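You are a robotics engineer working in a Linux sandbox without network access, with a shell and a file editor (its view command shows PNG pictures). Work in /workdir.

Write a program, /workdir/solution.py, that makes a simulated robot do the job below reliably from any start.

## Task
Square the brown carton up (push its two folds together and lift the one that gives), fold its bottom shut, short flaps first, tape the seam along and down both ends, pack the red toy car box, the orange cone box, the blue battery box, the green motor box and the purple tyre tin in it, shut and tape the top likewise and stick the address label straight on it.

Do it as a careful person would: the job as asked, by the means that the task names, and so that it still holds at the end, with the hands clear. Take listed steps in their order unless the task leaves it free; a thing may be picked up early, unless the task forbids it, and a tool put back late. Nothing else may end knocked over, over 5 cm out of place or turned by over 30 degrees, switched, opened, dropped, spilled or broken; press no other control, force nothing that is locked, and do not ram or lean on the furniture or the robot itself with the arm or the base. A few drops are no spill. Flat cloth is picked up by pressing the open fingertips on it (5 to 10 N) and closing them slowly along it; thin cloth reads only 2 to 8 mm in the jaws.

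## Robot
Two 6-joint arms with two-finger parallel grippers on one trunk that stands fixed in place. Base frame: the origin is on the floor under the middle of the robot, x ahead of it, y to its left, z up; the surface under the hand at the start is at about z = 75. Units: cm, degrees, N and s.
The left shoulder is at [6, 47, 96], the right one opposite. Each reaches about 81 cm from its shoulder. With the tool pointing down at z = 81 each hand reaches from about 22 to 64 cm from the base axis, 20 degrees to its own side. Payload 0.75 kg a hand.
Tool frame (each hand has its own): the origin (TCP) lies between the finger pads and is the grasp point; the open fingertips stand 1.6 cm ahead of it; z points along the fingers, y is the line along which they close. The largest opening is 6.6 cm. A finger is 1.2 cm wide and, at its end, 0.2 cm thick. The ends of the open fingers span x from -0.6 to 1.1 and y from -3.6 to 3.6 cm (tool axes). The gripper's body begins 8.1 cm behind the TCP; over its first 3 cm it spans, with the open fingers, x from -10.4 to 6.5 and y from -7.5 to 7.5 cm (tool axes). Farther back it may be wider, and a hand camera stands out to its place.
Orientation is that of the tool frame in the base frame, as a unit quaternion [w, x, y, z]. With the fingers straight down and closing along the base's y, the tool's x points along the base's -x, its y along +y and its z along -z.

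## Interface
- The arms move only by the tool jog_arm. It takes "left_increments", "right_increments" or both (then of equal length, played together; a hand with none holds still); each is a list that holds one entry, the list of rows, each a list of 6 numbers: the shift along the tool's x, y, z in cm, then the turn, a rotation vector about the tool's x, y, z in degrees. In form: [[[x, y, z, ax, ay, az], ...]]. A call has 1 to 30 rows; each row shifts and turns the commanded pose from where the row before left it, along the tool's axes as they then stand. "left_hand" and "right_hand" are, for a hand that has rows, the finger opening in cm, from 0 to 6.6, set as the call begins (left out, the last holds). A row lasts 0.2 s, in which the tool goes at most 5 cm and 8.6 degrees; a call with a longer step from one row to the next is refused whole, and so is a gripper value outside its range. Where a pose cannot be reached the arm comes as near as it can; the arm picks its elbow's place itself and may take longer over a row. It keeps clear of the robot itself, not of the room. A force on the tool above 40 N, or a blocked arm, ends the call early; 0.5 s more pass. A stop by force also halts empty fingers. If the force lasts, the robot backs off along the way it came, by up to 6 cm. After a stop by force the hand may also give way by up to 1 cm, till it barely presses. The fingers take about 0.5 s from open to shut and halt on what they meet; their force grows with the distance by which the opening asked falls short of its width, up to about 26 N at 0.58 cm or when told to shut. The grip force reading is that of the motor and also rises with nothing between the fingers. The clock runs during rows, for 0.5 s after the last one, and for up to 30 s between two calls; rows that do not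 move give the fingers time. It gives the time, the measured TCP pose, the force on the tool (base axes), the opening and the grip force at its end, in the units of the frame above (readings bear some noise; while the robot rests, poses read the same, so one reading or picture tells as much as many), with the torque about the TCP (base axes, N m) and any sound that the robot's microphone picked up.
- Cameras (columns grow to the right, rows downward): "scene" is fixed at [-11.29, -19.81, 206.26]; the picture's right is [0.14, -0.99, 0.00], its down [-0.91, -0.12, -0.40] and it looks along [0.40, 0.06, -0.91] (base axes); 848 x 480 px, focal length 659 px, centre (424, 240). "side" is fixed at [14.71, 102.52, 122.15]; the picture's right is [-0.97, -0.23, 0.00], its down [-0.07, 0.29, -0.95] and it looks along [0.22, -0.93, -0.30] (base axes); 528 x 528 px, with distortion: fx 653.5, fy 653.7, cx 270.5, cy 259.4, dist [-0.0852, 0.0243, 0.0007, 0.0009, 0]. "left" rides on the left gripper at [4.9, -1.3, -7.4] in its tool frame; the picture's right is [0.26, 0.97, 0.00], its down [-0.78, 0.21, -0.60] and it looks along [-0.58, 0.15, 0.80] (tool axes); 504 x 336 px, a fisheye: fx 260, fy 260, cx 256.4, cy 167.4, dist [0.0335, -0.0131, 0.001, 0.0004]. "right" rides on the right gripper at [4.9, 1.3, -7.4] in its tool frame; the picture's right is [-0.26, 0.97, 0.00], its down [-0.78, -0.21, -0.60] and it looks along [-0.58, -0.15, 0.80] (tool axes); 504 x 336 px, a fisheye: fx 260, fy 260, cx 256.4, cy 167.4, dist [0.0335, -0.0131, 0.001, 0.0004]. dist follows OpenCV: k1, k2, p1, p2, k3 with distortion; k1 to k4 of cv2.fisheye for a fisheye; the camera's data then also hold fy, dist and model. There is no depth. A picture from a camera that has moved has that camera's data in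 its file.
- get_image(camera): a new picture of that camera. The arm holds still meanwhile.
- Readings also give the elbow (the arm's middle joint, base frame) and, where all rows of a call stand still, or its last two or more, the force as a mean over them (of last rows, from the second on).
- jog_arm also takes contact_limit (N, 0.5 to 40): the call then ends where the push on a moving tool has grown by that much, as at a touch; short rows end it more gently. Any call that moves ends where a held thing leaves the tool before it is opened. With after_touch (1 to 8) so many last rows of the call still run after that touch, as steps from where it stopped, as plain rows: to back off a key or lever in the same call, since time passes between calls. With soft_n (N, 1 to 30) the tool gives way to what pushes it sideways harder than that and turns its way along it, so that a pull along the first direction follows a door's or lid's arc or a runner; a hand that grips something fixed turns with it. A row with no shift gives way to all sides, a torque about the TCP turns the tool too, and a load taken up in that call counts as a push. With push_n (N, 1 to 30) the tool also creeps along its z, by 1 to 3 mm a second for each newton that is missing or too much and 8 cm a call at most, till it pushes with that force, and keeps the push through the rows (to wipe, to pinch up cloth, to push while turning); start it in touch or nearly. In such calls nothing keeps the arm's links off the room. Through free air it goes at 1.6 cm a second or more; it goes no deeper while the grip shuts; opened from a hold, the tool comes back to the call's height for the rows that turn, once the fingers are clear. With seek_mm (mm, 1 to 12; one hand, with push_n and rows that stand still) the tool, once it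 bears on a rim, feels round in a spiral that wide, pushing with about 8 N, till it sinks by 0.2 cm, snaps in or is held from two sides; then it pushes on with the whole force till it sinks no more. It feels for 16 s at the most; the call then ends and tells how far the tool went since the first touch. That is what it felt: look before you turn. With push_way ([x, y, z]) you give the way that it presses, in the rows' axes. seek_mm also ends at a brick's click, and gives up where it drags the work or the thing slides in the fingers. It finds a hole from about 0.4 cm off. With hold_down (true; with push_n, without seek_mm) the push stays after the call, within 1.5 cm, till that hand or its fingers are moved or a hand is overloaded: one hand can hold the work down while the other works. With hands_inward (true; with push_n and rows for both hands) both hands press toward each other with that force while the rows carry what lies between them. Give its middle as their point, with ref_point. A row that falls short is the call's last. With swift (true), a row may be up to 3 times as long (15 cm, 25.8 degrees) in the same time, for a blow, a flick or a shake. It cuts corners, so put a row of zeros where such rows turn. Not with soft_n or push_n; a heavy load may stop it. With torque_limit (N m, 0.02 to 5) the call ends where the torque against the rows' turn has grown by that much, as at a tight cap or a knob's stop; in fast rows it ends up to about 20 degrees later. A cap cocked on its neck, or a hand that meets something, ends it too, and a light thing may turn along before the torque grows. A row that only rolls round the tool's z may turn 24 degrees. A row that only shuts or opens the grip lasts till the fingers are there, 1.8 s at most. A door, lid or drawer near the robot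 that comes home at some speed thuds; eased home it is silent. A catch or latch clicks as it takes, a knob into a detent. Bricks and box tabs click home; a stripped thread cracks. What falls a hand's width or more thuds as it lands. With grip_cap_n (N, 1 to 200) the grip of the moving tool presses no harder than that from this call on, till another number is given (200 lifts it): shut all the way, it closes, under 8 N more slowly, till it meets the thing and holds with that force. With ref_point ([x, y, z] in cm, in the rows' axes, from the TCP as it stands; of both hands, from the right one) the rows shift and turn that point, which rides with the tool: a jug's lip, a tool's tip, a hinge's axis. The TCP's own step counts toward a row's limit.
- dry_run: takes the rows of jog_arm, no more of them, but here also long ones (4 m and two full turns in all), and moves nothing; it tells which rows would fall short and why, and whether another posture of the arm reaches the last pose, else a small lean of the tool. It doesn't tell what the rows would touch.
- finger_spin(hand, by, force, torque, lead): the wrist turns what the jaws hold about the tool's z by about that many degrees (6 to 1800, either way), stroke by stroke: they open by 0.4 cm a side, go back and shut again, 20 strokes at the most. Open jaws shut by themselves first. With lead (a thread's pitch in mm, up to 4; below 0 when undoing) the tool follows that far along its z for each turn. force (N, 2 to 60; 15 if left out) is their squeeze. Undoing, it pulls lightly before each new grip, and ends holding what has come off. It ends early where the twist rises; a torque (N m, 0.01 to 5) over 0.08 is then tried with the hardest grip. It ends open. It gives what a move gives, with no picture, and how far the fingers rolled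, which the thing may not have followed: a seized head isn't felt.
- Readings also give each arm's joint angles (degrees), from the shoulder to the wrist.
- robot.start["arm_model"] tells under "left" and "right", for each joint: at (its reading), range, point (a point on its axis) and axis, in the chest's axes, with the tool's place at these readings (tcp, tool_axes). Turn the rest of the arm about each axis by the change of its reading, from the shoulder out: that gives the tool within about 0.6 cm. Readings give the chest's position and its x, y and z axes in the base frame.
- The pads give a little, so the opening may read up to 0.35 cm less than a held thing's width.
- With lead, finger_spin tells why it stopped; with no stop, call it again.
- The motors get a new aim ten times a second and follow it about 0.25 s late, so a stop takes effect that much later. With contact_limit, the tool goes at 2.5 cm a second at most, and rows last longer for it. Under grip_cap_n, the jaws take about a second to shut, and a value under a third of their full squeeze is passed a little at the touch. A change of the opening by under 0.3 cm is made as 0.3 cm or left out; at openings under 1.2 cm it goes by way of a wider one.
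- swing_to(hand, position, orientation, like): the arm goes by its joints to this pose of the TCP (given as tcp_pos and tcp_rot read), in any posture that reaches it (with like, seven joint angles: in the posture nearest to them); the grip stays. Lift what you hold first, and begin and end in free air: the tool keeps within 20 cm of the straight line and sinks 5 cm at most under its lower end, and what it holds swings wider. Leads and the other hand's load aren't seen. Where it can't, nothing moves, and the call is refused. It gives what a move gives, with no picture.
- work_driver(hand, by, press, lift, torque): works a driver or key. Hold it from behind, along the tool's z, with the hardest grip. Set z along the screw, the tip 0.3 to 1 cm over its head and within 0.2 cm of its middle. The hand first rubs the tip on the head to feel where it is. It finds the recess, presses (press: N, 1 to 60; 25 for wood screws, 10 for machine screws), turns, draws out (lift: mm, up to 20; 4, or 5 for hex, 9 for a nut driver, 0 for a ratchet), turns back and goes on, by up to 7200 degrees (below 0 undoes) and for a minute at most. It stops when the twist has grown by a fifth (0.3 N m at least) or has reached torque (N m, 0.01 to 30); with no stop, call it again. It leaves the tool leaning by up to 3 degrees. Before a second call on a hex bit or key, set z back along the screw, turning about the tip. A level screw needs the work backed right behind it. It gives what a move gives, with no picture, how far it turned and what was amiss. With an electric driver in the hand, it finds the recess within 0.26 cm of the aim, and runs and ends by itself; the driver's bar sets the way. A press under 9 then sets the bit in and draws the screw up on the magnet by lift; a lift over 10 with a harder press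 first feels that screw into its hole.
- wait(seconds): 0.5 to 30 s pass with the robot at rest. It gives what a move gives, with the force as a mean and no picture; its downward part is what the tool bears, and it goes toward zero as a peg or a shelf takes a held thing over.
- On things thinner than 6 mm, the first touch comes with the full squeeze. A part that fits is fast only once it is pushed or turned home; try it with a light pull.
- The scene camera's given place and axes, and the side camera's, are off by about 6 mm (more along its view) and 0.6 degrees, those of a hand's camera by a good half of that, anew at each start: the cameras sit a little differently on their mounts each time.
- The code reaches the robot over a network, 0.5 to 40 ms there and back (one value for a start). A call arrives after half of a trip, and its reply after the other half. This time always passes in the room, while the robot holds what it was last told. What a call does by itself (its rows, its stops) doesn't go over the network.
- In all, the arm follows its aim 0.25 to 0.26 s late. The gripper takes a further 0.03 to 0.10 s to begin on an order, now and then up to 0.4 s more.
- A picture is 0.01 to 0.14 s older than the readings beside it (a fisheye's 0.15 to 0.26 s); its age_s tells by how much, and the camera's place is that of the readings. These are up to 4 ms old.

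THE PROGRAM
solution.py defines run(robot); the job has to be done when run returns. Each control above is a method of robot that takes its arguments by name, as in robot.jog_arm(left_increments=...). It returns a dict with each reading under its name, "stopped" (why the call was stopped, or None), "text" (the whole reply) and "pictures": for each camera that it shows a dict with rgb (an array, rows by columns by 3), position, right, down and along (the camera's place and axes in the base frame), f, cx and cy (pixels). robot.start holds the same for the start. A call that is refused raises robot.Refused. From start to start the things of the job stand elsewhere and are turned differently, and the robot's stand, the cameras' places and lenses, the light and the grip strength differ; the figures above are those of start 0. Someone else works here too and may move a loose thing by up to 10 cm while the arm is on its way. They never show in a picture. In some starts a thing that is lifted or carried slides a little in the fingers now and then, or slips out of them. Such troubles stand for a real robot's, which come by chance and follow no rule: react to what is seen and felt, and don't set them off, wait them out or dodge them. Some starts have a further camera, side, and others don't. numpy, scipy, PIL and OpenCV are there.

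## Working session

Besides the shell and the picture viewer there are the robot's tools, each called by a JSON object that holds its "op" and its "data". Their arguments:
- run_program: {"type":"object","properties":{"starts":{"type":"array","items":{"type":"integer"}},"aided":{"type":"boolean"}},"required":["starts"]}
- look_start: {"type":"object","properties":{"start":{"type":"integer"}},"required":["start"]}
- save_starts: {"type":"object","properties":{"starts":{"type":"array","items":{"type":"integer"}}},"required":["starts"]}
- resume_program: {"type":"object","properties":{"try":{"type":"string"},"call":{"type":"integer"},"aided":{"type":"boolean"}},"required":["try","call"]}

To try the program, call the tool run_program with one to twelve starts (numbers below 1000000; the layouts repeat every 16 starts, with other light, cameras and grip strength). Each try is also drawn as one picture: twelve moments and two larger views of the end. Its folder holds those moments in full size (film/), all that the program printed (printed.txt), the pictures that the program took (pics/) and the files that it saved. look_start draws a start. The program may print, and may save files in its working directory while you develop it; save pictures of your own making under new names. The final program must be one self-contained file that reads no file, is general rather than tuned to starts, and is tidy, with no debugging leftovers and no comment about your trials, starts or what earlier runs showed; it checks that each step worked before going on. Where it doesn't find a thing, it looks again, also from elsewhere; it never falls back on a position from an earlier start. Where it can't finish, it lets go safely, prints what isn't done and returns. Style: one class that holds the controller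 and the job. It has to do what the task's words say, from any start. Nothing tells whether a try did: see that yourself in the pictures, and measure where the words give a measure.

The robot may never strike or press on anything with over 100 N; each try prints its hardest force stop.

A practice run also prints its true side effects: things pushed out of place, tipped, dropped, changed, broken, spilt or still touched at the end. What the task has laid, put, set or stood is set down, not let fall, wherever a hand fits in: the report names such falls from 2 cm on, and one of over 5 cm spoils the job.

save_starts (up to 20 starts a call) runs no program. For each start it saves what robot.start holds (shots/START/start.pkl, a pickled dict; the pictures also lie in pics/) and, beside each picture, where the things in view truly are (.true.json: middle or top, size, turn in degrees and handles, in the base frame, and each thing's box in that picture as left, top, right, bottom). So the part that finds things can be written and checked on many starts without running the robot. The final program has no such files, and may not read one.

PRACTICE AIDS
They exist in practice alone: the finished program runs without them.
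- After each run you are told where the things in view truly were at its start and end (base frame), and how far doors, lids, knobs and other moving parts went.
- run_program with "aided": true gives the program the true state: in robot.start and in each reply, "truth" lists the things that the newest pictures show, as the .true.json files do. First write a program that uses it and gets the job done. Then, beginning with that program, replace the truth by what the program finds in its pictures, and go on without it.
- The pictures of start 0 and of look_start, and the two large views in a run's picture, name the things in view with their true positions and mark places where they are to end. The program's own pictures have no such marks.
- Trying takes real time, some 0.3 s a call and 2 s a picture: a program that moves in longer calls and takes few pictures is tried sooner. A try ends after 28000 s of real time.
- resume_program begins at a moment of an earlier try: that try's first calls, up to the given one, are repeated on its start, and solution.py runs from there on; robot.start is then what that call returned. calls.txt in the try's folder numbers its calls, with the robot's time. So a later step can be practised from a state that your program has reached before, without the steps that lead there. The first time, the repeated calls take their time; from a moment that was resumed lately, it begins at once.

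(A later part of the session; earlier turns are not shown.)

View /workdir/v/a.png

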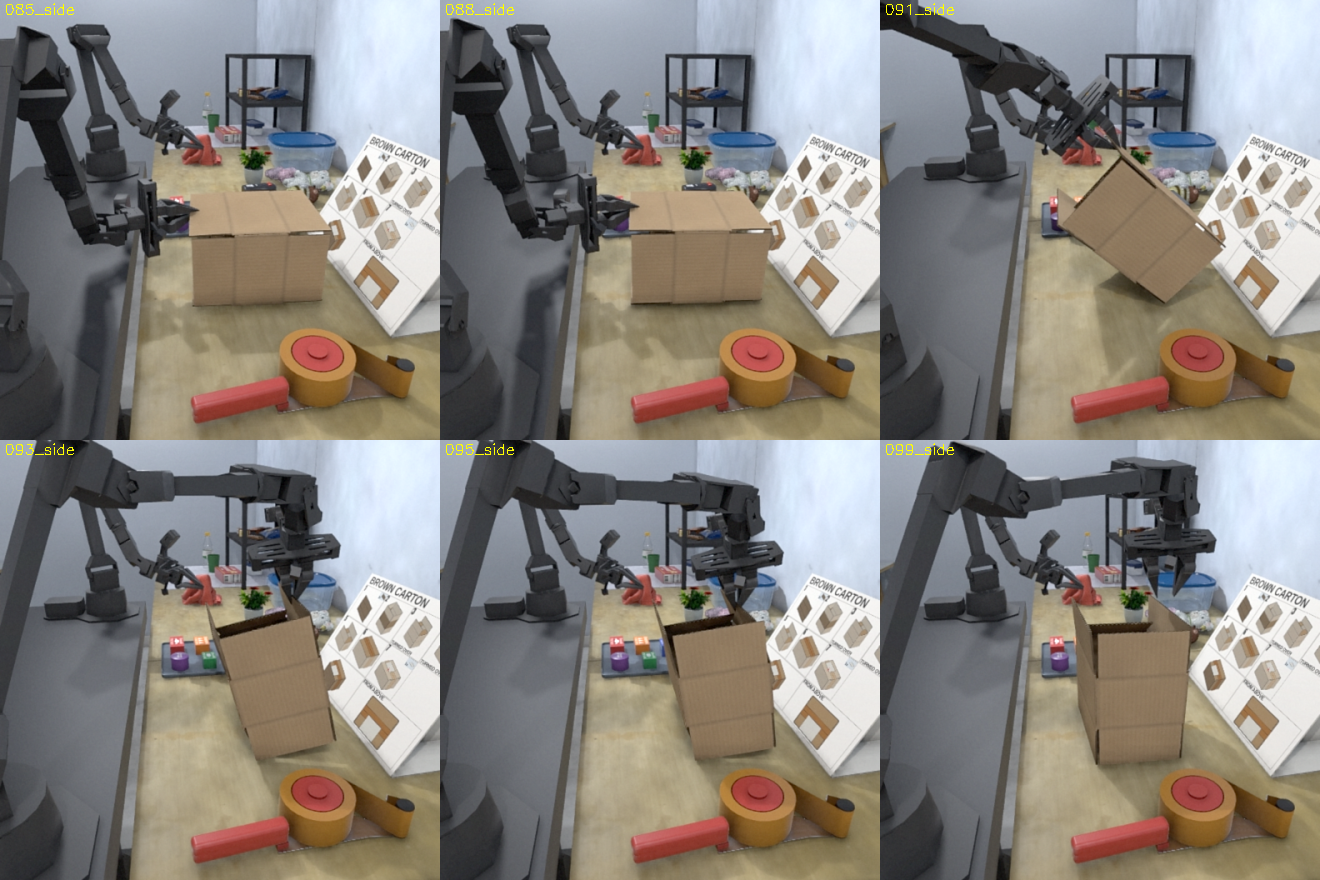

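```bash
cd /workdir; ls; ls dev runs; cat dev/base.py dev/geo.py dev/core.py dev/turnlib.py; cat dev/b dev/m
```

```text
dev
pics
runs
shots
solution.py
start0
v
dev:
b
base.py
cam.py
core.py
e1.py
e10.py
e11.py
e12.py
e13.py
e14.py
e15.py
e16.py
e17.py
e18.py
e2.py
e3.py
e3b.py
e3c.py
e4.py
e5.py
e6.py
e7.py
e8.py
e9.py
fitcam.py
geo.py
m
turnlib.py
view.py

runs:
002_start11
003_start11
004_start11
005_start11
006_start11
007_start10
008_start10
009_start10
010_start10
011_start10
012_start11
013_start11
014_start11
015_start11
016_start11
017_start11
018_start11
019_start11
020_start11
021_start11
022_start11
023_start11
024_start11
025_start11
026_start11
027_start11
028_start11
029_start11
030_start11
import time, json, pickle
import numpy as np, cv2
from scipy.spatial.transform import Rotation as Rot
np.set_printoptions(precision=2, suppress=True, linewidth=200)
A = lambda *v: np.array(v, float)
def unit(v):
    v = np.asarray(v, float); return v / np.linalg.norm(v)
def quat(q): return Rot.from_quat([q[1], q[2], q[3], q[0]]).as_matrix()
def turn(axis, deg): return Rot.from_rotvec(unit(axis) * np.radians(deg)).as_matrix()
def axes(z, y=None, x=None):
    z = unit(z)
    if y is not None:
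        x = unit(np.cross(y, z))
    else:
        x = unit(np.asarray(x, float) - z * np.dot(x, z))
    return np.column_stack([x, np.cross(z, x), z])
DOWN = axes([0, 0, -1], [0, 1, 0])
X, Y, Z = np.eye(3)
def rv(R): return np.degrees(Rot.from_matrix(R).as_rotvec())

class Dev:
    def __init__(s, robot):
        s.robot = robot; s.last = robot.start
        s.cmd = {h: s.pose(h) for h in ('left', 'right')}
        s.n = 0
        if robot.start['t'] > 0 and 'FROM' in globals():
            import glob
            log = pickle.load(open(glob.glob(f'/workdir/runs/{FROM}*/cmd.pkl')[0], 'rb'))
            s.n, s.cmd = log[robot.start['t']]
        s.log = {}
    def pose(s, h): return np.array(s.last[h + '_tcp_pos'], float), quat(s.last[h + '_tcp_rot'])
    def rows(s, h, way, step, ang):
        p, R = s.cmd[h]; out = []
        for q, S in way:
            q = np.asarray(q, float); w = Rot.from_matrix(R.T @ S).as_rotvec()
            n = max(1, int(np.ceil(max(np.linalg.norm(q - p) / step, np.degrees(np.linalg.norm(w)) / ang))))
            for i in range(1, n + 1):
                out.append((p + (q - p) * i / n, R @ Rot.from_rotvec(w * i / n).as_matrix()))
            p, R = q, S
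        return out
    def go(s, left=None, right=None, step=3.0, ang=7.0, lo=None, ro=None, quiet=False, **kw):
        ways = {h: (w if isinstance(w, list) else [w]) for h, w in (('left', left), ('right', right)) if w is not None}
        tracks = {h: s.rows(h, w, step, ang) for h, w in ways.items()}
        n = max(len(t) for t in tracks.values())
        for h, t in tracks.items():
            m, q = trace(h, t, s.q(h))
            if m < 3: print('   WARN', h, 'slack', round(m), q.round())
        for h, t in tracks.items():
            tracks[h] = t + [t[-1]] * (n - len(t))
        for a in range(0, n, 30):
            args = dict(kw)
            for h, t in tracks.items():
                p, R = s.cmd[h]; rows = []
                for q, S in t[a:a + 30]:
                    rows.append([float(v) for v in np.r_[R.T @ (q - p), rv(R.T @ S)]]); p, R = q, S
                s.cmd[h] = (p, R); args[h + '_increments'] = [rows]
                o = lo if h == 'left' else ro
                if o is not None: args[h + '_hand'] = o
            t0 = time.time()
            s.last = s.robot.jog_arm(**args); s.n += 1
            if not quiet:
                for h in tracks: s.report(h, time.time() - t0)
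            if s.last['stopped']:
                print('   STOP', s.last['stopped'][:75])
                for h in tracks: s.cmd[h] = s.pose(h)
            elif any(np.linalg.norm(s.cmd[h][0] - s.pose(h)[0]) > 6 for h in tracks):
                print('   SHORT', s.last['text'][:300]); raise SystemExit
            s.log[s.last['t']] = (s.n, dict(s.cmd)); pickle.dump(s.log, open('cmd.pkl', 'wb'))
            if s.last['stopped']: return False
        return True
    def report(s, h, dt=0):
        p, R = s.pose(h); q, S = s.cmd[h]
        print(f"#{s.n} t={s.last['t']:.1f} ({dt:.1f}s) {h[0]} p={p} err={p - q} rot={rv(R @ S.T).round(1)} F={np.array(s.last[h + '_force'])} o={s.last[h + '_opening']} g={s.last[h + '_finger_force']} j={np.array(s.last[h + '_joint angles']).round().astype(int)}", s.last.get('sound', ''))
    def pic(s, cam):
        r = s.robot.get_image(camera=cam); s.n += 1
        s.seen = r
        return r['pictures'][cam]
    def tr(s, cam='scene'):
        s.pic(cam); T = {t['name']: t for t in s.seen.get('truth', [])}
        s.T = T
        c = T.get('brown carton')
        print('   carton', c and (c['centre'], c.get('yaw'), c.get('tilt')), ' '.join(sorted(f"{n.split()[2][0]}{n.split()[3][0]}={t['now']}" for n, t in T.items() if 'now' in t and (t['now'] != 0) and n[13:] not in ('back wall',))))
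        return T
    def tip(s, h, f=0):
        p, R = s.pose(h); return p + R @ A(.25, f * s.last[h + '_opening'] / 2, 1.6)
    def settle(s, h, p, R, tol=.12, w=(1, 1, 1), n=5):
        for i in range(n):
            e = (p - s.pose(h)[0]) * w
            if np.abs(e).max() < tol: break
            s.go(**{h: [(s.cmd[h][0] + e, R)] * 2}, quiet=True)
    def F(s, h): return np.array(s.last[h + '_force'])
    def frame(s):
        c = s.T['brown carton']; return A(*c['centre'][:2], 75), turn(Z, c['yaw'] + 90)
    def q(s, h): return np.delete(np.array(s.last[h + '_joint angles'], float), 2)
    def swing(s, h, p, R, flip=False):
        q = joints(h, p, R, flip)[0]
        s.last = s.robot.swing_to(hand=h, position=[float(v) for v in p], orientation=[float(v) for v in np.roll(Rot.from_matrix(R).as_quat(), 1)], like=[float(v) for v in np.insert(q, 2, 0)])
        s.n += 1; s.cmd[h] = (p, R); s.report(h); s.save()
    def save(s): s.log[s.last['t']] = (s.n, dict(s.cmd)); pickle.dump(s.log, open('cmd.pkl', 'wb'))
def up(g, z): return (g[0] + z * Z, g[1])
# ---- kinematics and clearance model -------------------------------------------------
SIDE = {'left': 1, 'right': -1}
def shoulder(h): return A(6, 47 * SIDE[h], 96)
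def joints(h, p, R, flip=False):
    """six joint angles, elbow and wrist; None when out of reach"""
    w = p - 20 * R[:, 2]; d = w - shoulder(h); D = np.linalg.norm(d)
    if D > 60.5: return None
    az = np.arctan2(d[1], d[0]); e = A(np.cos(az), np.sin(az), 0); j = A(-e[1], e[0], 0)
    up = np.arctan2(np.hypot(d[0], d[1]), d[2]) - np.arccos((30.59 ** 2 + D * D - 900) / (2 * 30.59 * D))
    el = shoulder(h) + 30.59 * (e * np.sin(up) + Z * np.cos(up)); f = (w - el) / 30
    q2 = np.degrees(up) - 11.2; q4 = np.degrees(np.arctan2(f @ e, f[2])) % 360 - q2
    n = np.cross(j, f); z = R[:, 2]; sg = -1 if flip else 1
    q6 = sg * np.degrees(np.arccos(np.clip(z @ f, -1, 1))); q5 = np.arctan2(sg * z @ j, sg * z @ n)
    k = j * np.cos(q5) - n * np.sin(q5); q7 = np.arctan2(np.cross(k, R[:, 1]) @ z, k @ R[:, 1]); m = -SIDE[h]
    return A(m * np.degrees(az), q2, q4, m * np.degrees(q5), q6, m * np.degrees(q7)), el, w
def slack(h, p, R):
    """degrees to the nearest joint limit"""
    r = joints(h, p, R)
    if r is None: return -5 * (np.linalg.norm(p - 20 * R[:, 2] - shoulder(h)) - 60.5) - 10
    q = r[0]
    return min(70 - q[1], q[2] - 15, 175 - abs(q[3]), 126 - q[4], q[4] - 10, 175 - abs(q[5]))
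def block(lo, hi, d=.7):
    g = [np.linspace(a, b, max(2, int(np.ceil((b - a) / d)) + 1)) for a, b in zip(lo, hi)]
    P = np.stack(np.meshgrid(*g, indexing='ij'), -1).reshape(-1, 3)
    return P[(np.isclose(P, lo) | np.isclose(P, hi)).any(1)]
def finger_pts(o):
    out = []
    for z in np.arange(1.6, -7.6, -.35):
        t = 1.6 - z; w = min(.6 + .375 * t, 2.9); c = .25 * max(0, 1 - t / 6); i = .105 * min(t, 6); b = .2 + .425 * min(t, 5.6)
        for x in np.linspace(c - w, c + w, 2 + int(w * 3)):
            for y in (i, (i + b) / 2, b): out += [(x, o / 2 + y, z), (x, -o / 2 - y, z)]
    return np.array(out)
def body_pts(h):
    s = -1.3 * SIDE[h]
    return np.vstack([block((-3.3, -7.5, -10), (3.3, 7.5, -7.8)), block((3.5, s - 1.6, -9), (6.4, s + 1.6, -6.8)), block((-10.8, -2.2, -14), (-6, 2.2, -10)),
                      block((-7, -1.5, -14), (-3, 1.5, -11)), block((-3, -3, -23), (3, 3, -10), 1)])
BODY = {h: body_pts(h) for h in SIDE}
def hand_pts(h, p, R, o, part='all'):
    P = [] if part == 'body' else [finger_pts(o) @ R.T + p]
    if part != 'fingers':
        P.append(BODY[h] @ R.T + p); r = joints(h, p, R)
        if r:
            t = np.linspace(0, 1, 25)[:, None]; c = r[2] + t * (r[1] - r[2])
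            P += [c + 3 * v for v in (X, -X, Y, -Y, Z, -Z)]
    return np.vstack(P)
def gap(P, boxes):
    """least signed distance from the points to the boxes {name: (centre, axes, half sizes)}"""
    out = {}
    for n, (c, R, hs) in boxes.items():
        q = np.abs((P - c) @ R) - hs
        out[n] = (np.linalg.norm(np.maximum(q, 0), axis=1) + np.minimum(q.max(1), 0)).min()
    return out
def carton_boxes(O, K, th=90, fl=None):
    """O: middle of the front wall's inner face. K columns: u (left to right fold), v (bottom to top), n (into the tube)"""
    fl = fl or {}; r = np.radians(th); e = A(np.cos(r), 0, np.sin(r)); a = A(-11, 0, 0); b = -a; d = a + 15 * e; c = b + 15 * e; out = {}
    for n, p, q, short in (('front', a, b, 0), ('right', b, c, 1), ('back', c, d, 0), ('left', d, a, 1)):
        u = unit(q - p); i = np.cross(u, Y); m = (p + q) / 2 - .175 * i; L = np.linalg.norm(q - p) / 2; hg = 4.6 if short else 5.05
        out[n] = (m, np.column_stack([u, Y, i]), A(L, hg, .175))
        for end, sg in (('b', -1), ('t', 1)):
            f = np.radians(fl.get(n[0] + end, 0)); w = sg * Y * np.cos(f) + i * np.sin(f)
            out[n[0] + end] = (m + sg * Y * hg + 3.83 * w, np.column_stack([u, w, np.cross(u, w)]), A(L - .3, 3.83, .175))
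    return {n: (O + K @ c, K @ R, hs) for n, (c, R, hs) in out.items()}
def tipped(t, R, o=0, f=0): return (np.asarray(t, float) - R @ A(.25, f * o / 2, 1.6), R)
def aim(az, el, roll=0):
    z = turn(Z, az) @ A(np.cos(np.radians(el)), 0, -np.sin(np.radians(el))); return axes(z, y=turn(Z, az) @ Y) @ turn(Z, roll)
def trace(h, poses, q):
    """follows the poses from the joint angles q; gives the least room to a joint limit and the angles there"""
    least, at = 99, q
    for p, R in poses:
        r = [joints(h, p, R, f) for f in (False, True)]
        if r[0] is None: return -99, q
        c = [a[0] + 360 * np.round((q - a[0]) / 360) for a in r]
        q = min(c, key=lambda a: np.abs(a - q).sum())
        m = min(70 - q[1], q[2] - 10, 178 - q[2], 175 - abs(q[3]), 126 - q[4], 105 + q[4], 175 - abs(q[5]))
        if m < least: least, at = m, q
    return least, at
def forward(h, q):
    """TCP, tool axes, and each joint's point and axis"""
    m = -SIDE[h]; az = np.radians(m * q[0]); e = A(np.cos(az), np.sin(az), 0); j = A(-e[1], e[0], 0); s = shoulder(h)
    a = np.radians(q[1] + 11.2); el = s + 30.59 * (e * np.sin(a) + Z * np.cos(a)); a = np.radians(q[1] + q[2]); f = e * np.sin(a) + Z * np.cos(a); w = el + 30 * f
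    k = turn(f, m * q[3]) @ j; z = turn(k, q[4]) @ f; y = turn(z, m * q[5]) @ k
    return w + 20 * z, np.column_stack([np.cross(y, z), y, z]), np.array([s, s, el, w, w, w]), np.array([m * Z, j, j, m * f, k, m * z])
def jac(h, q):
    p, R, P, U = forward(h, q); return np.vstack([np.cross(U, p - P).T, U.T])
# ---- lag-compensated motion ------------------------------------------------------------
RUB = A(.14, .60, .43, .14, .22, .18); RUB_LOAD = A(0, .06, 0, .1, 0, 0); SAG = A(0, .2, .11, .48, .25, 0)
def lead(h, q, way):
    p, R, P, U = forward(h, q); g = np.zeros(6)
    for c, m, k in (((P[1] + P[2]) / 2, .9, 2), ((P[2] + P[3]) / 2, .8, 3), (p - 10 * R[:, 2], .9, 6)):
        g[:k] += (np.cross(c - P[:k], -.0981 * m * Z) * U[:k]).sum(1)
    return (RUB + RUB_LOAD * np.abs(g)) * way - SAG * g
def near(h, p, R, q):
    r = [joints(h, p, R, f) for f in (False, True)]
    if r[0] is None: return None
    return min((a[0] + 360 * np.round((q - a[0]) / 360) for a in r), key=lambda a: np.abs(a - q).sum())
def between(a, b, t):
    return a[0] + (b[0] - a[0]) * t, a[1] @ Rot.from_rotvec(Rot.from_matrix(a[1].T @ b[1]).as_rotvec() * t).as_matrix()
class Bot(Dev):
    def __init__(s, robot):
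        s.robot = robot; s.last = robot.start; s.n = 0; s.log = {}
        s.way = {h: np.zeros(6) for h in SIDE}; s.aim = {h: s.pose(h) for h in SIDE}; s.qa = {h: s.q(h) for h in SIDE}; s.cmd = {}; s.mem = {}
        for h in SIDE: s.rebase(h)
        if robot.start['t'] > 0 and 'FROM' in globals():
            import glob
            st = pickle.load(open(glob.glob(f'/workdir/runs/{FROM}*/cmd.pkl')[0], 'rb'))[robot.start['t']]
            if isinstance(st, dict): s.__dict__.update(st)
            else: s.n = st[0]
    def save(s):
        import copy
        s.log[s.last['t']] = copy.deepcopy({k: getattr(s, k) for k in ('n', 'way', 'aim', 'qa', 'cmd', 'mem')}); pickle.dump(s.log, open('cmd.pkl', 'wb'))
    def rebase(s, h):
        q = s.q(h); s.cmd[h] = forward(h, q + lead(h, q, s.way[h]))[:2]; s.qa[h] = q
    def err(s, h): return s.pose(h)[0] - s.aim[h][0]
    def report(s, h, dt=0):
        p, R = s.pose(h); q, S = s.aim[h]
        print(f"#{s.n} {h[0]} p={p.round(1)} e={(p - q).round(1)} r={rv(R @ S.T).round().astype(int)} F={np.array(s.last[h + '_force']).round().astype(int)} o={s.last[h + '_opening']:.1f} j={s.q(h).round().astype(int)}", s.last.get('sound', ''))
    def go(s, left=None, right=None, step=3.0, ang=7.0, lo=None, ro=None, quiet=True, touch='', **kw):
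        ways = {h: (w if isinstance(w, list) else [w]) for h, w in (('left', left), ('right', right)) if w is not None}
        tracks = {h: [] for h in ways}; at = {h: s.aim[h] for h in ways}
        for i in range(max(len(w) for w in ways.values())):
            to = {h: w[min(i, len(w) - 1)] for h, w in ways.items()}
            n = max(max(1, int(np.ceil(max(np.linalg.norm(to[h][0] - at[h][0]) / step, np.linalg.norm(rv(to[h][1] @ at[h][1].T)) / ang) - 1e-6))) for h in ways)
            for h in ways: tracks[h] += [between(at[h], to[h], k / n) for k in range(1, n + 1)]
            at = to
        plan = {}
        for h, t in tracks.items():
            m, q = trace(h, t, s.qa[h])
            if m < 1: print('   LIMIT', h, round(m), q.round()); raise SystemExit
            q, way, plan[h] = s.qa[h], s.way[h], []
            for pose in t:
                r = near(h, *pose, q); way = np.clip(way + (r - q) / .1, -1, 1); q = r
                plan[h].append((pose, q, way, forward(h, q + lead(h, q, way))[:2]))
        n = len(t); a = 0
        while a < n:
            rows = {h: [] for h in plan}; cur = dict(s.cmd)
            while a < n:
                k = max(int(max(np.linalg.norm(plan[h][a][3][0] - cur[h][0]) / 4.9, np.linalg.norm(rv(plan[h][a][3][1] @ cur[h][1].T)) / 8.5)) + 1 for h in plan)
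                if len(rows[h]) + k > 30: break
                for h in plan:
                    p, R = first = cur[h]
                    for i in range(1, k + 1):
                        q, S = between(first, plan[h][a][3], i / k); rows[h].append([float(v) for v in np.r_[R.T @ (q - p), rv(R.T @ S)]]); p, R = q, S
                    cur[h] = (p, R)
                a += 1
            args = dict(kw)
            for h in plan:
                args[h + '_increments'] = [rows[h]]; s.aim[h], s.qa[h], s.way[h], s.cmd[h] = plan[h][a - 1]
                o = lo if h == 'left' else ro
                if o is not None: args[h + '_hand'] = o
            s.last = s.robot.jog_arm(**args); s.n += 1
            if not quiet:
                for h in plan: s.report(h)
            if s.last['stopped']:
                if 'contact_limit' not in kw: print('   STOP', s.n, s.last['stopped'][:75])
                for h in plan: s.aim[h] = s.pose(h); s.rebase(h)
                s.save(); return False
            if any(np.linalg.norm(s.err(h)) > 7 for h in plan): print('   SHORT', s.last['text'][:300]); raise SystemExit
        for h in plan:
            if h[0] not in touch: s.rebase(h)
        s.save(); return True
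    def swing(s, h, p, R, flip=False):
        q = joints(h, p, R, flip)[0]; q0 = s.q(h)
        s.last = s.robot.swing_to(hand=h, position=[float(v) for v in p], orientation=[float(v) for v in np.roll(Rot.from_matrix(R).as_quat(), 1)], like=[float(v) for v in np.insert(q, 2, 0)])
        s.n += 1; s.aim[h] = s.cmd[h] = (p, R); s.way[h] = np.sign(q - q0); s.qa[h] = s.q(h); s.save()
    def tr(s, cam='scene'):
        s.pic(cam); T = {t['name']: t for t in s.seen.get('truth', [])}
        s.T = T; c = T.get('brown carton')
        print(f'   [{s.n}]', c and (c['centre'], c.get('yaw'), c.get('tilt')), ' '.join(sorted(f"{n.split()[2][0]}{n.split()[3][0]}={t['now']:.0f}" for n, t in T.items() if 'now' in t and abs(t['now']) > 1 and n[13:] not in ('back wall', 'left wall'))), [n for n in T if 'tape' in n and 'gun' not in n] or '')
        return T
def grip(h, C, K, lam, beta, o, half=11.35, off=(0, 0)):
    """fingertips on an end wall; lam: finger line from v toward n; beta: lean about that line"""
    u, v, n = K.T; l = v * np.cos(np.radians(lam)) + n * np.sin(np.radians(lam)); s = SIDE[h]
    m = v * np.sin(np.radians(lam)) - n * np.cos(np.radians(lam))
    z = s * u * np.cos(np.radians(beta)) + m * np.sin(np.radians(beta))
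    R = axes(z, y=s * l * FLIP[h])
    return tipped(C - s * u * (half + .6 * abs(np.sin(np.radians(beta)))) + off[0] * v + off[1] * n, R)
FLIP = {'left': -1, 'right': -1}
LIE = np.column_stack([-Y, X, Z])
def rise(K): return 11.35 * abs(K[2, 0]) + 12.75 * abs(K[2, 1]) + 7.85 * abs(K[2, 2])
#!/bin/sh
cd /workdir; f=""; for a in "$@"; do f="$f dev/$a.py"; done; cat dev/base.py dev/geo.py $f > solution.py; python3 -c "import ast;ast.parse(open('solution.py').read())"
#!/usr/bin/env python3
"""m [-r RUNPREFIX] [-o out] cols width cam/i,j,k[/x0,y0,x1,y1] ...   (cam: scene side left right film or a glob of saved files; index 'a' = all, 'i:j' slice; start pictures left out)"""
import sys, cv2, numpy as np, os, glob
a = sys.argv[1:]; run = ''; out = '/workdir/v/a.png'
while a[0].startswith('-'):
    if a[0] == '-r': run = a[1]
    if a[0] == '-o': out = '/workdir/v/' + a[1] + '.png'
    a = a[2:]
run = sorted(glob.glob(f'/workdir/runs/{run}*'))[-1]
cols, w = int(a[0]), int(a[1]); ims = []
if os.path.exists(out): os.remove(out)
for spec in a[2:]:
    cam, *r = spec.split('/')
    if cam == 'film': fs = sorted(glob.glob(f'{run}/film/*.png'))
    elif cam in ('scene', 'side', 'left', 'right'): fs = [f for f in sorted(glob.glob(f'{run}/pics/*_{cam}.png'), key=lambda f: int(os.path.basename(f).split('_')[0])) if '/000_' not in f]
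    else: fs = sorted(glob.glob(f'{run}/{cam}.png') + glob.glob(f'{run}/{cam}.jpg'))
    sel = []
    for i in (r[0] if r else 'a').split(','):
        if i == 'a': sel += fs
        elif ':' in i: sel += fs[slice(*[int(v) if v else None for v in i.split(':')])]
        elif -len(fs) <= int(i) < len(fs): sel.append(fs[int(i)])
    for f in sel:
        im = cv2.imread(f)
        if len(r) > 1:
            x0, y0, x1, y1 = map(int, r[1].split(',')); im = im[y0:y1, x0:x1]
        g = im.astype(float) / 255
        im = (np.clip(g / max(np.percentile(g, 99), .3), 0, 1) ** 0.75 * 255).astype('uint8')
        im = cv2.resize(im, (w, round(im.shape[0] * w / im.shape[1])), interpolation=cv2.INTER_CUBIC if w > im.shape[1] else cv2.INTER_AREA)
        cv2.putText(im, os.path.basename(f)[:-4], (4, 14), 0, .5, (0, 255, 255), 1)
        ims.append(im)
rows = []
for i in range(0, len(ims), cols):
    r = ims[i:i + cols]; h = max(m.shape[0] for m in r)
    r = np.hstack([np.pad(m, ((0, h - m.shape[0]), (0, 0), (0, 0))) for m in r]); rows.append(np.pad(r, ((0, 0), (0, cols * w - r.shape[1]), (0, 0))))
cv2.imwrite(out, np.vstack(rows)); print(run, len(ims), np.vstack(rows).shape)
```

```bash
cd /workdir; cat dev/e8.py dev/e9.py dev/e10.py dev/e18.py dev/e5.py dev/e6.py; cat dev/view.py dev/cam.py
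```

```text
def run(robot):
    d = Dev(robot)
    K = turn(Z, -2); c = A(41.1, -3.0, 75)
    W = lambda x, s, z: c + K @ A(x, 11 - s, z)
    L = lambda s, z, t=24: tipped(W(-3, s - .6, z + .25), K @ turn(X, -t) @ turn(Z, 90) @ DOWN)
    R = lambda s, z, t=14, x=-3: tipped(W(x, s, z), K @ turn(X, t) @ DOWN, 6.6, -1)
    d.go(left=L(-1, 12), right=R(38.5, 12), lo=0, ro=6.6, quiet=True)
    d.go(left=L(-1, 2), right=R(38.5, 2), step=2, quiet=True)
    d.go(left=L(-1, -1.5), step=.3, contact_limit=5, quiet=True)
    d.go(right=R(38.5, -1.5), step=.3, contact_limit=5, quiet=True)
    zl = d.tip('left')[2] - 75.25; zr = d.tip('right', -1)[2] - 75; print(zl, zr)
    for h in (.3, .6, .85):
        d.go(left=L(-.8, zl - .6), right=R(38.5, zr + h), quiet=True); d.settle('right', *R(38.5, zr + h), w=(0, 0, 1))
        zc = d.cmd['right'][0][2] - R(0, 0)[0][2]
        d.go(right=R(35.5, zc - .3), step=.5, quiet=True); print('height', d.tip('right', -1)[2] - 75 - zr); d.tr('side'); d.pic('left')
        for i in range(1, 7):
            d.go(left=L(-.8 + .25 * i, zl - .6), right=R(35.5 - .4 * i, zr + h + min(1.2 * i, 2.6)), step=.5, quiet=True); T = d.tr('side'); print(d.F('left'), d.F('right'), d.tip('right', -1)[2] - 75 - zr)
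            if T['brown carton left wall']['now'] > 3: return
            if max(np.linalg.norm(d.F(k)) for k in SIDE) > 30: break
        d.go(left=L(-.8, zl - .6), right=[R(35.5, zr + 1), R(38.5, zr + 1)], step=.7, quiet=True)
FROM='016'
def run(robot):
    d = Dev(robot); d.tr('side'); c, K = d.frame()
    W = lambda x, s, z: c + K @ A(x, 11 - s, z)
    L = lambda s, z, t=24: tipped(W(-3, s - .6, z + .25), K @ turn(X, -t) @ turn(Z, 90) @ DOWN)
    R = lambda s, z, t=10, x=-2: tipped(W(x, s, z), K @ turn(X, t) @ DOWN, 6.6, -1)
    sh = lambda a: np.interp(a, [25, 70], [0, 8])
    def C(a, b=1.0):
        r = np.radians(a); return R(22 + sh(a) + (15 - b) * np.cos(r) - .3, .45 + (15 - b) * np.sin(r) + np.interp(a, [10, 55], [1, -.8]))
    for a0, a1 in ((10, 25), (28, 49), (52, 73)):
        aa = np.arange(a0, a1 + 1, 3)
        d.go(left=[L(sh(a) + .5, .3, np.interp(a, [30, 72], [24, 33])) for a in aa], right=[C(a) for a in aa], step=2); d.tr('side')
    d.go(right=[C(a, 1.2) for a in (76, 79, 82)], step=2); d.tr('side')
    d.go(left=L(5, 3, 33), step=1); d.tr('side')
    d.go(right=[C(a, 1.2) for a in (86, 90, 95)], step=.7); d.tr('side'); c, K = d.frame()
    def P(f):
        r = np.radians(f); return tipped(W(-4.6 - 5.5 * np.cos(r) - .7 * np.sin(r), -.2 + 5.5 * np.sin(r) - .7 * np.cos(r), 7.5), K @ aim(-25, 20))
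    d.go(left=[L(-3, 12, 33), tipped(W(-10, -4, 10), K @ aim(-25, 20)), P(-15)], quiet=True)
    for f0, f1 in ((0, 60), (70, 120)):
        d.go(left=[P(f) for f in range(f0, f1 + 1, 10)], step=1.5); d.tr('left'); d.pic('side')
    d.go(left=tipped(W(-13, 6, 8), K @ aim(-25, 20)), step=1.5); d.tr('left')
    p, Q = d.cmd['right']; d.go(right=[(p + A(0, -1, 2), Q), (p + A(0, -5, 6), Q)], step=.7); d.tr('left'); d.tr('side')
FROM='018'
def run(robot):
    d = Dev(robot); d.tr('side'); c, K = d.frame()
    W = lambda x, s, z: c + K @ A(x, 11 - s, z)
    p, Q = d.cmd['right']; t = p + Q @ A(.25, -3.3, 1.6)
    d.go(right=tipped(t + A(0, -.3, -.5), K @ turn(X, -1) @ DOWN, 6.6, -1), ang=2); d.tr('side')
    def P(f, r0=6.5):
        r = np.radians(f); return tipped(W(-4.6 - r0 * np.cos(r) - .7 * np.sin(r), -.2 + r0 * np.sin(r) - .7 * np.cos(r), 7.5), K @ aim(-25, 20))
    d.go(left=[(d.cmd['left'][0] + A(0, 5, 9), d.cmd['left'][1]), tipped(W(-11, -4, 10), K @ aim(-25, 20)), P(-20)], quiet=True)
    def both(f):
        d.go(left=[P(a) for a in np.linspace(f - 15, f, 6)] + [P(f)] * 2, quiet=True); a = d.F('left'); pa = d.pose('left')[0]; d.tr('left')
        d.go(left=[P(a) for a in np.linspace(f, f - 15, 6)] + [P(f - 15)] * 2, quiet=True); b = d.F('left')
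        print(f, 'fwd', a, 'back', b, 'mean', (a + b) / 2, 'moved', pa - d.pose('left')[0])
    both(-8)
    for f in (20, 45, 70, 95, 120): both(f)
    d.pic('side')
FROM='020'
def run(robot):
    d = Bot(robot); d.tr('side'); c, Kz = d.frame()
    K0 = Kz @ LIE; C0 = c + A(0, -.4, 7.85)
    def G(C, K, out=0, sg=1):
        u, v, n = K.T; z = unit(v - .36 * u)
        return (C - 10.6 * v + 7.7 * n + 1 * u - out * z, axes(z, y=sg * n))
    sg = -1
    d.go(left=tipped(A(35, 25, 95), d.aim['left'][1]), right=up(d.aim['right'], 6))
    d.swing('right', *up(G(C0, K0, 4, sg), 6))
    d.go(right=G(C0, K0, 4, sg), ro=4, step=1.5, quiet=False); d.go(right=G(C0, K0, 0, sg), step=1, quiet=False)
    d.go(right=[d.aim['right']] * 4, ro=0, touch='r', quiet=False); d.tr('side'); d.pic('right')
    def at(r, lift):
        K = turn(Z, -4 * (1 - r / 90)) @ turn(Y, r) @ LIE; C = C0 + (A(40, -12, 0) - C0) * r / 90; C[2] = 75 + rise(K) + lift
        return G(C, K, 0, sg)
    d.go(right=at(0, 2), step=.6, touch='r', quiet=False); d.tr('side')
    for r0 in (0, 45):
        d.go(right=[at(r, 2) for r in range(r0 + 5, r0 + 46, 5)], touch='r', quiet=False); d.tr('side')
    d.go(right=at(90, -.2), step=.5, touch='r', quiet=False); d.tr('side')
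    d.go(right=[d.aim['right']] * 3, ro=3); d.go(right=up(d.aim['right'], 6)); d.tr('side'); d.tr('scene')
def run(robot):
    d = Dev(robot)
    G = turn(Z, 8) @ DOWN; u = turn(Z, 8) @ X
    p = A(32, -42.9, 77.2)
    d.go(right=(p + 12 * Z, G), left=(A(33, 10, 100), axes([0.2, -1, -.25], y=[1, 0.2, 0])), ro=5, quiet=True)
    d.go(right=(p, G), step=1.5)
    d.go(right=[d.cmd['right']] * 4, ro=0); d.pic('right')
    for a in (20, 45, 60, 75):
        r = np.radians(a); d.go(right=(p + u * 25 * (1 - np.cos(r)) * .6 + Z * (25 * np.sin(r) + 1.3), G), step=1); d.pic('side')
    d.go(right=(d.cmd['right'][0] + 8 * Z, G), step=1); d.pic('side'); d.pic('right')
    d.go(right=(A(41, -20, 112), DOWN), step=2); d.pic('side'); d.pic('right'); d.pic('left'); d.pic('scene')
FROM='012'
def run(robot):
    d = Dev(robot)
    off = A(-9.1, 0, 25.7)
    def G(c, psi):
        R = turn(X, psi) @ turn(Y, 16) @ DOWN
        return (A(*c) - R @ off, R)
    def snap():
        d.pic('left'); d.pic('side'); d.pic('scene')
        for t in d.seen.get('truth', []):
            if 'tape' in t['name'] or t['name'] == 'brown carton': print('    ', t['name'], t['centre'], t['yaw'], t['tilt'], t['foot_top_z'])
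    L = axes([0.45, -0.6, -0.66], x=[-0.3, 0.5, -0.8])
    d.go(left=(A(33, 2, 84), L), right=G((43, -8, 83), 15), step=2, lo=6.6, quiet=True)
    d.go(right=G((43, -8, 77), 15), step=.7)
    d.go(right=G((43, -8, 75.4), 15), step=.3)
    d.go(right=G((43, -12, 75.4), 15), step=.4); snap()
    d.go(right=G((43, -17, 75.4), 15), step=.4); snap()
    d.go(right=G((43, -17, 80), 15), step=.7); snap()
    d.go(right=G((43, -20, 80), -20), step=2)
    d.go(right=G((43, -20, 75.4), -20), step=.4)
    d.go(right=G((43, -26, 75.4), -20), step=.4); snap()
    d.go(right=G((43, -26, 81), -20), step=.7); snap()
exec(open('/workdir/dev/base.py').read()); exec(open('/workdir/dev/geo.py').read())
import itertools
def draw(scenes, lim=((10, 70), (-45, 30), (73, 125)), k=7, out='/workdir/v/a.png'):
    rows = []
    for boxes, pts in scenes:
        ims = []
        for (i, si), (j, sj) in (((1, -1), (0, -1)), ((1, -1), (2, -1)), ((0, 1), (2, -1))):
            W = int((lim[i][1] - lim[i][0]) * k); H = int((lim[j][1] - lim[j][0]) * k); im = np.full((H, W, 3), 255, 'uint8')
            f = lambda P: np.stack([(P[..., i] - lim[i][si < 0]) * si * k, (P[..., j] - lim[j][sj < 0]) * sj * k], -1).round().astype(int)
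            for P, col in zip(pts, ((200, 120, 0), (0, 140, 0), (0, 0, 220), (200, 0, 200))):
                u = f(P); u = u[(u >= 0).all(1) & (u[:, 0] < W) & (u[:, 1] < H)]; im[u[:, 1], u[:, 0]] = col
            for n, (c, R, hs) in boxes.items():
                S = np.array(list(itertools.product((-1, 1), repeat=3))); u = f(c + (S * hs) @ R.T)
                for a, b in itertools.combinations(range(8), 2):
                    if (S[a] != S[b]).sum() == 1: cv2.line(im, tuple(map(int, u[a])), tuple(map(int, u[b])), (30, 70, 130), 1)
            cv2.rectangle(im, (0, 0), (W - 1, H - 1), (0, 0, 0)); ims.append(im)
        H = max(m.shape[0] for m in ims); rows.append(np.hstack([np.pad(m, ((0, H - m.shape[0]), (0, 0), (0, 0))) for m in ims]))
    cv2.imwrite(out, np.vstack(rows))
def worst(g, n=3): return ' '.join(f'{k}:{v:.1f}' for k, v in sorted(g.items(), key=lambda t: t[1])[:n])
def box(lo, hi): lo, hi = A(*lo), A(*hi); return ((lo + hi) / 2, np.eye(3), (hi - lo) / 2)
def world(edge, ty):
    return {'table': box((edge, -99, 60), (99, 99, 75)), 'plat': box((-20, -99, 60), (19, 99, 83)), 'tray': box((edge + 3, ty, 70), (edge + 27, 60, 76.2)), 'items': box((edge + 5, ty + 2, 70), (edge + 25, 60, 79.1)),
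            'feeder': box((edge + 29, ty - 2, 70), (edge + 48, ty + 14, 82.6)), 'leaf': box((edge + 40, -50, 70), (99, ty, 85)), 'leaf2': box((edge + 47, -50, 70), (99, ty, 105))}
def thick(cb, t=.4): return {n: (c, R, hs + A(0, 0, t)) for n, (c, R, hs) in cb.items()}
import json, numpy as np, cv2
class Cam:
    def __init__(s, d):
        s.p = np.array(d['position'], float); s.R = np.column_stack([d['right'], d['down'], d['along']]).astype(float)
        s.f = np.array([d['f'], d.get('fy', d['f'])], float); s.c = np.array([d['cx'], d['cy']], float)
        s.k = np.array(d['dist'], float) if 'dist' in d else None; s.model = d.get('model'); s.rgb = d.get('rgb')
    @classmethod
    def load(cls, png):
        d = json.load(open(png[:-4] + '.json')); d['rgb'] = cv2.imread(png)[:, :, ::-1].copy(); return cls(d)
    def pix(s, P):
        q = (np.asarray(P, float) - s.p) @ s.R
        if s.model == 'fisheye':
            r = np.hypot(q[..., 0], q[..., 1]) + 1e-9; t = np.arctan2(r, q[..., 2]); k = s.k
            u = q[..., :2] * (t * (1 + k[0]*t**2 + k[1]*t**4 + k[2]*t**6 + k[3]*t**8) / r)[..., None]
        else:
            u = q[..., :2] / q[..., 2:]
            if s.k is not None:
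                k = s.k; x, y = u[..., 0], u[..., 1]; r2 = x*x + y*y; g = 1 + k[0]*r2 + k[1]*r2**2 + k[4]*r2**3
                u = np.stack([x*g + 2*k[2]*x*y + k[3]*(r2 + 2*x*x), y*g + k[2]*(r2 + 2*y*y) + 2*k[3]*x*y], -1)
        return u * s.f + s.c
    def ray(s, uv):
        u = (np.asarray(uv, float) - s.c) / s.f
        if s.model == 'fisheye':
            r = np.linalg.norm(u, axis=-1) + 1e-9; t = r.copy(); k = s.k
            for _ in range(8): t = r / (1 + k[0]*t**2 + k[1]*t**4 + k[2]*t**6 + k[3]*t**8)
            q = np.concatenate([u * (np.sin(t) / r)[..., None], np.cos(t)[..., None]], -1)
        else:
            if s.k is not None:
                sh = u.shape; u = cv2.undistortPoints(u.reshape(-1, 1, 2), np.eye(3), s.k).reshape(sh)
            q = np.concatenate([u, np.ones(u.shape[:-1] + (1,))], -1); q /= np.linalg.norm(q, axis=-1, keepdims=True)
        return q @ s.R.T
    def at(s, uv, z):
        d = s.ray(uv); return s.p + d * ((z - s.p[2]) / d[..., 2])[..., None]
    def ortho(s, z, x0, x1, y0, y1, k):
        xs = np.arange(x1, x0, -1 / k); ys = np.arange(y1, y0, -1 / k)
        P = np.stack([*np.meshgrid(xs, ys, indexing='ij'), np.full((len(xs), len(ys)), z)], -1)
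        u = s.pix(P).astype('float32')
        return cv2.remap(s.rgb, u[..., 0], u[..., 1], cv2.INTER_CUBIC)
def grid(im, x0, x1, y0, y1, k, step=5):
    im = im.copy()
    for x in np.arange(np.ceil(x0 / step) * step, x1, step):
        r = int((x1 - x) * k); im[r:r+1, ::4] = (0, 255, 255); cv2.putText(im, f'{x:g}', (2, r), 0, .4, (255, 255, 0))
    for y in np.arange(np.ceil(y0 / step) * step, y1, step):
        c = int((y1 - y) * k); im[::4, c:c+1] = (0, 255, 255); cv2.putText(im, f'{y:g}', (c, 12), 0, .4, (255, 255, 0))
    return im
def bright(im):
    g = im.astype(float) / 255; return (np.clip(g / max(np.percentile(g, 99), .3), 0, 1) ** .75 * 255).astype('uint8')
def save(f, im): cv2.imwrite(f, im[:, :, ::-1])
```

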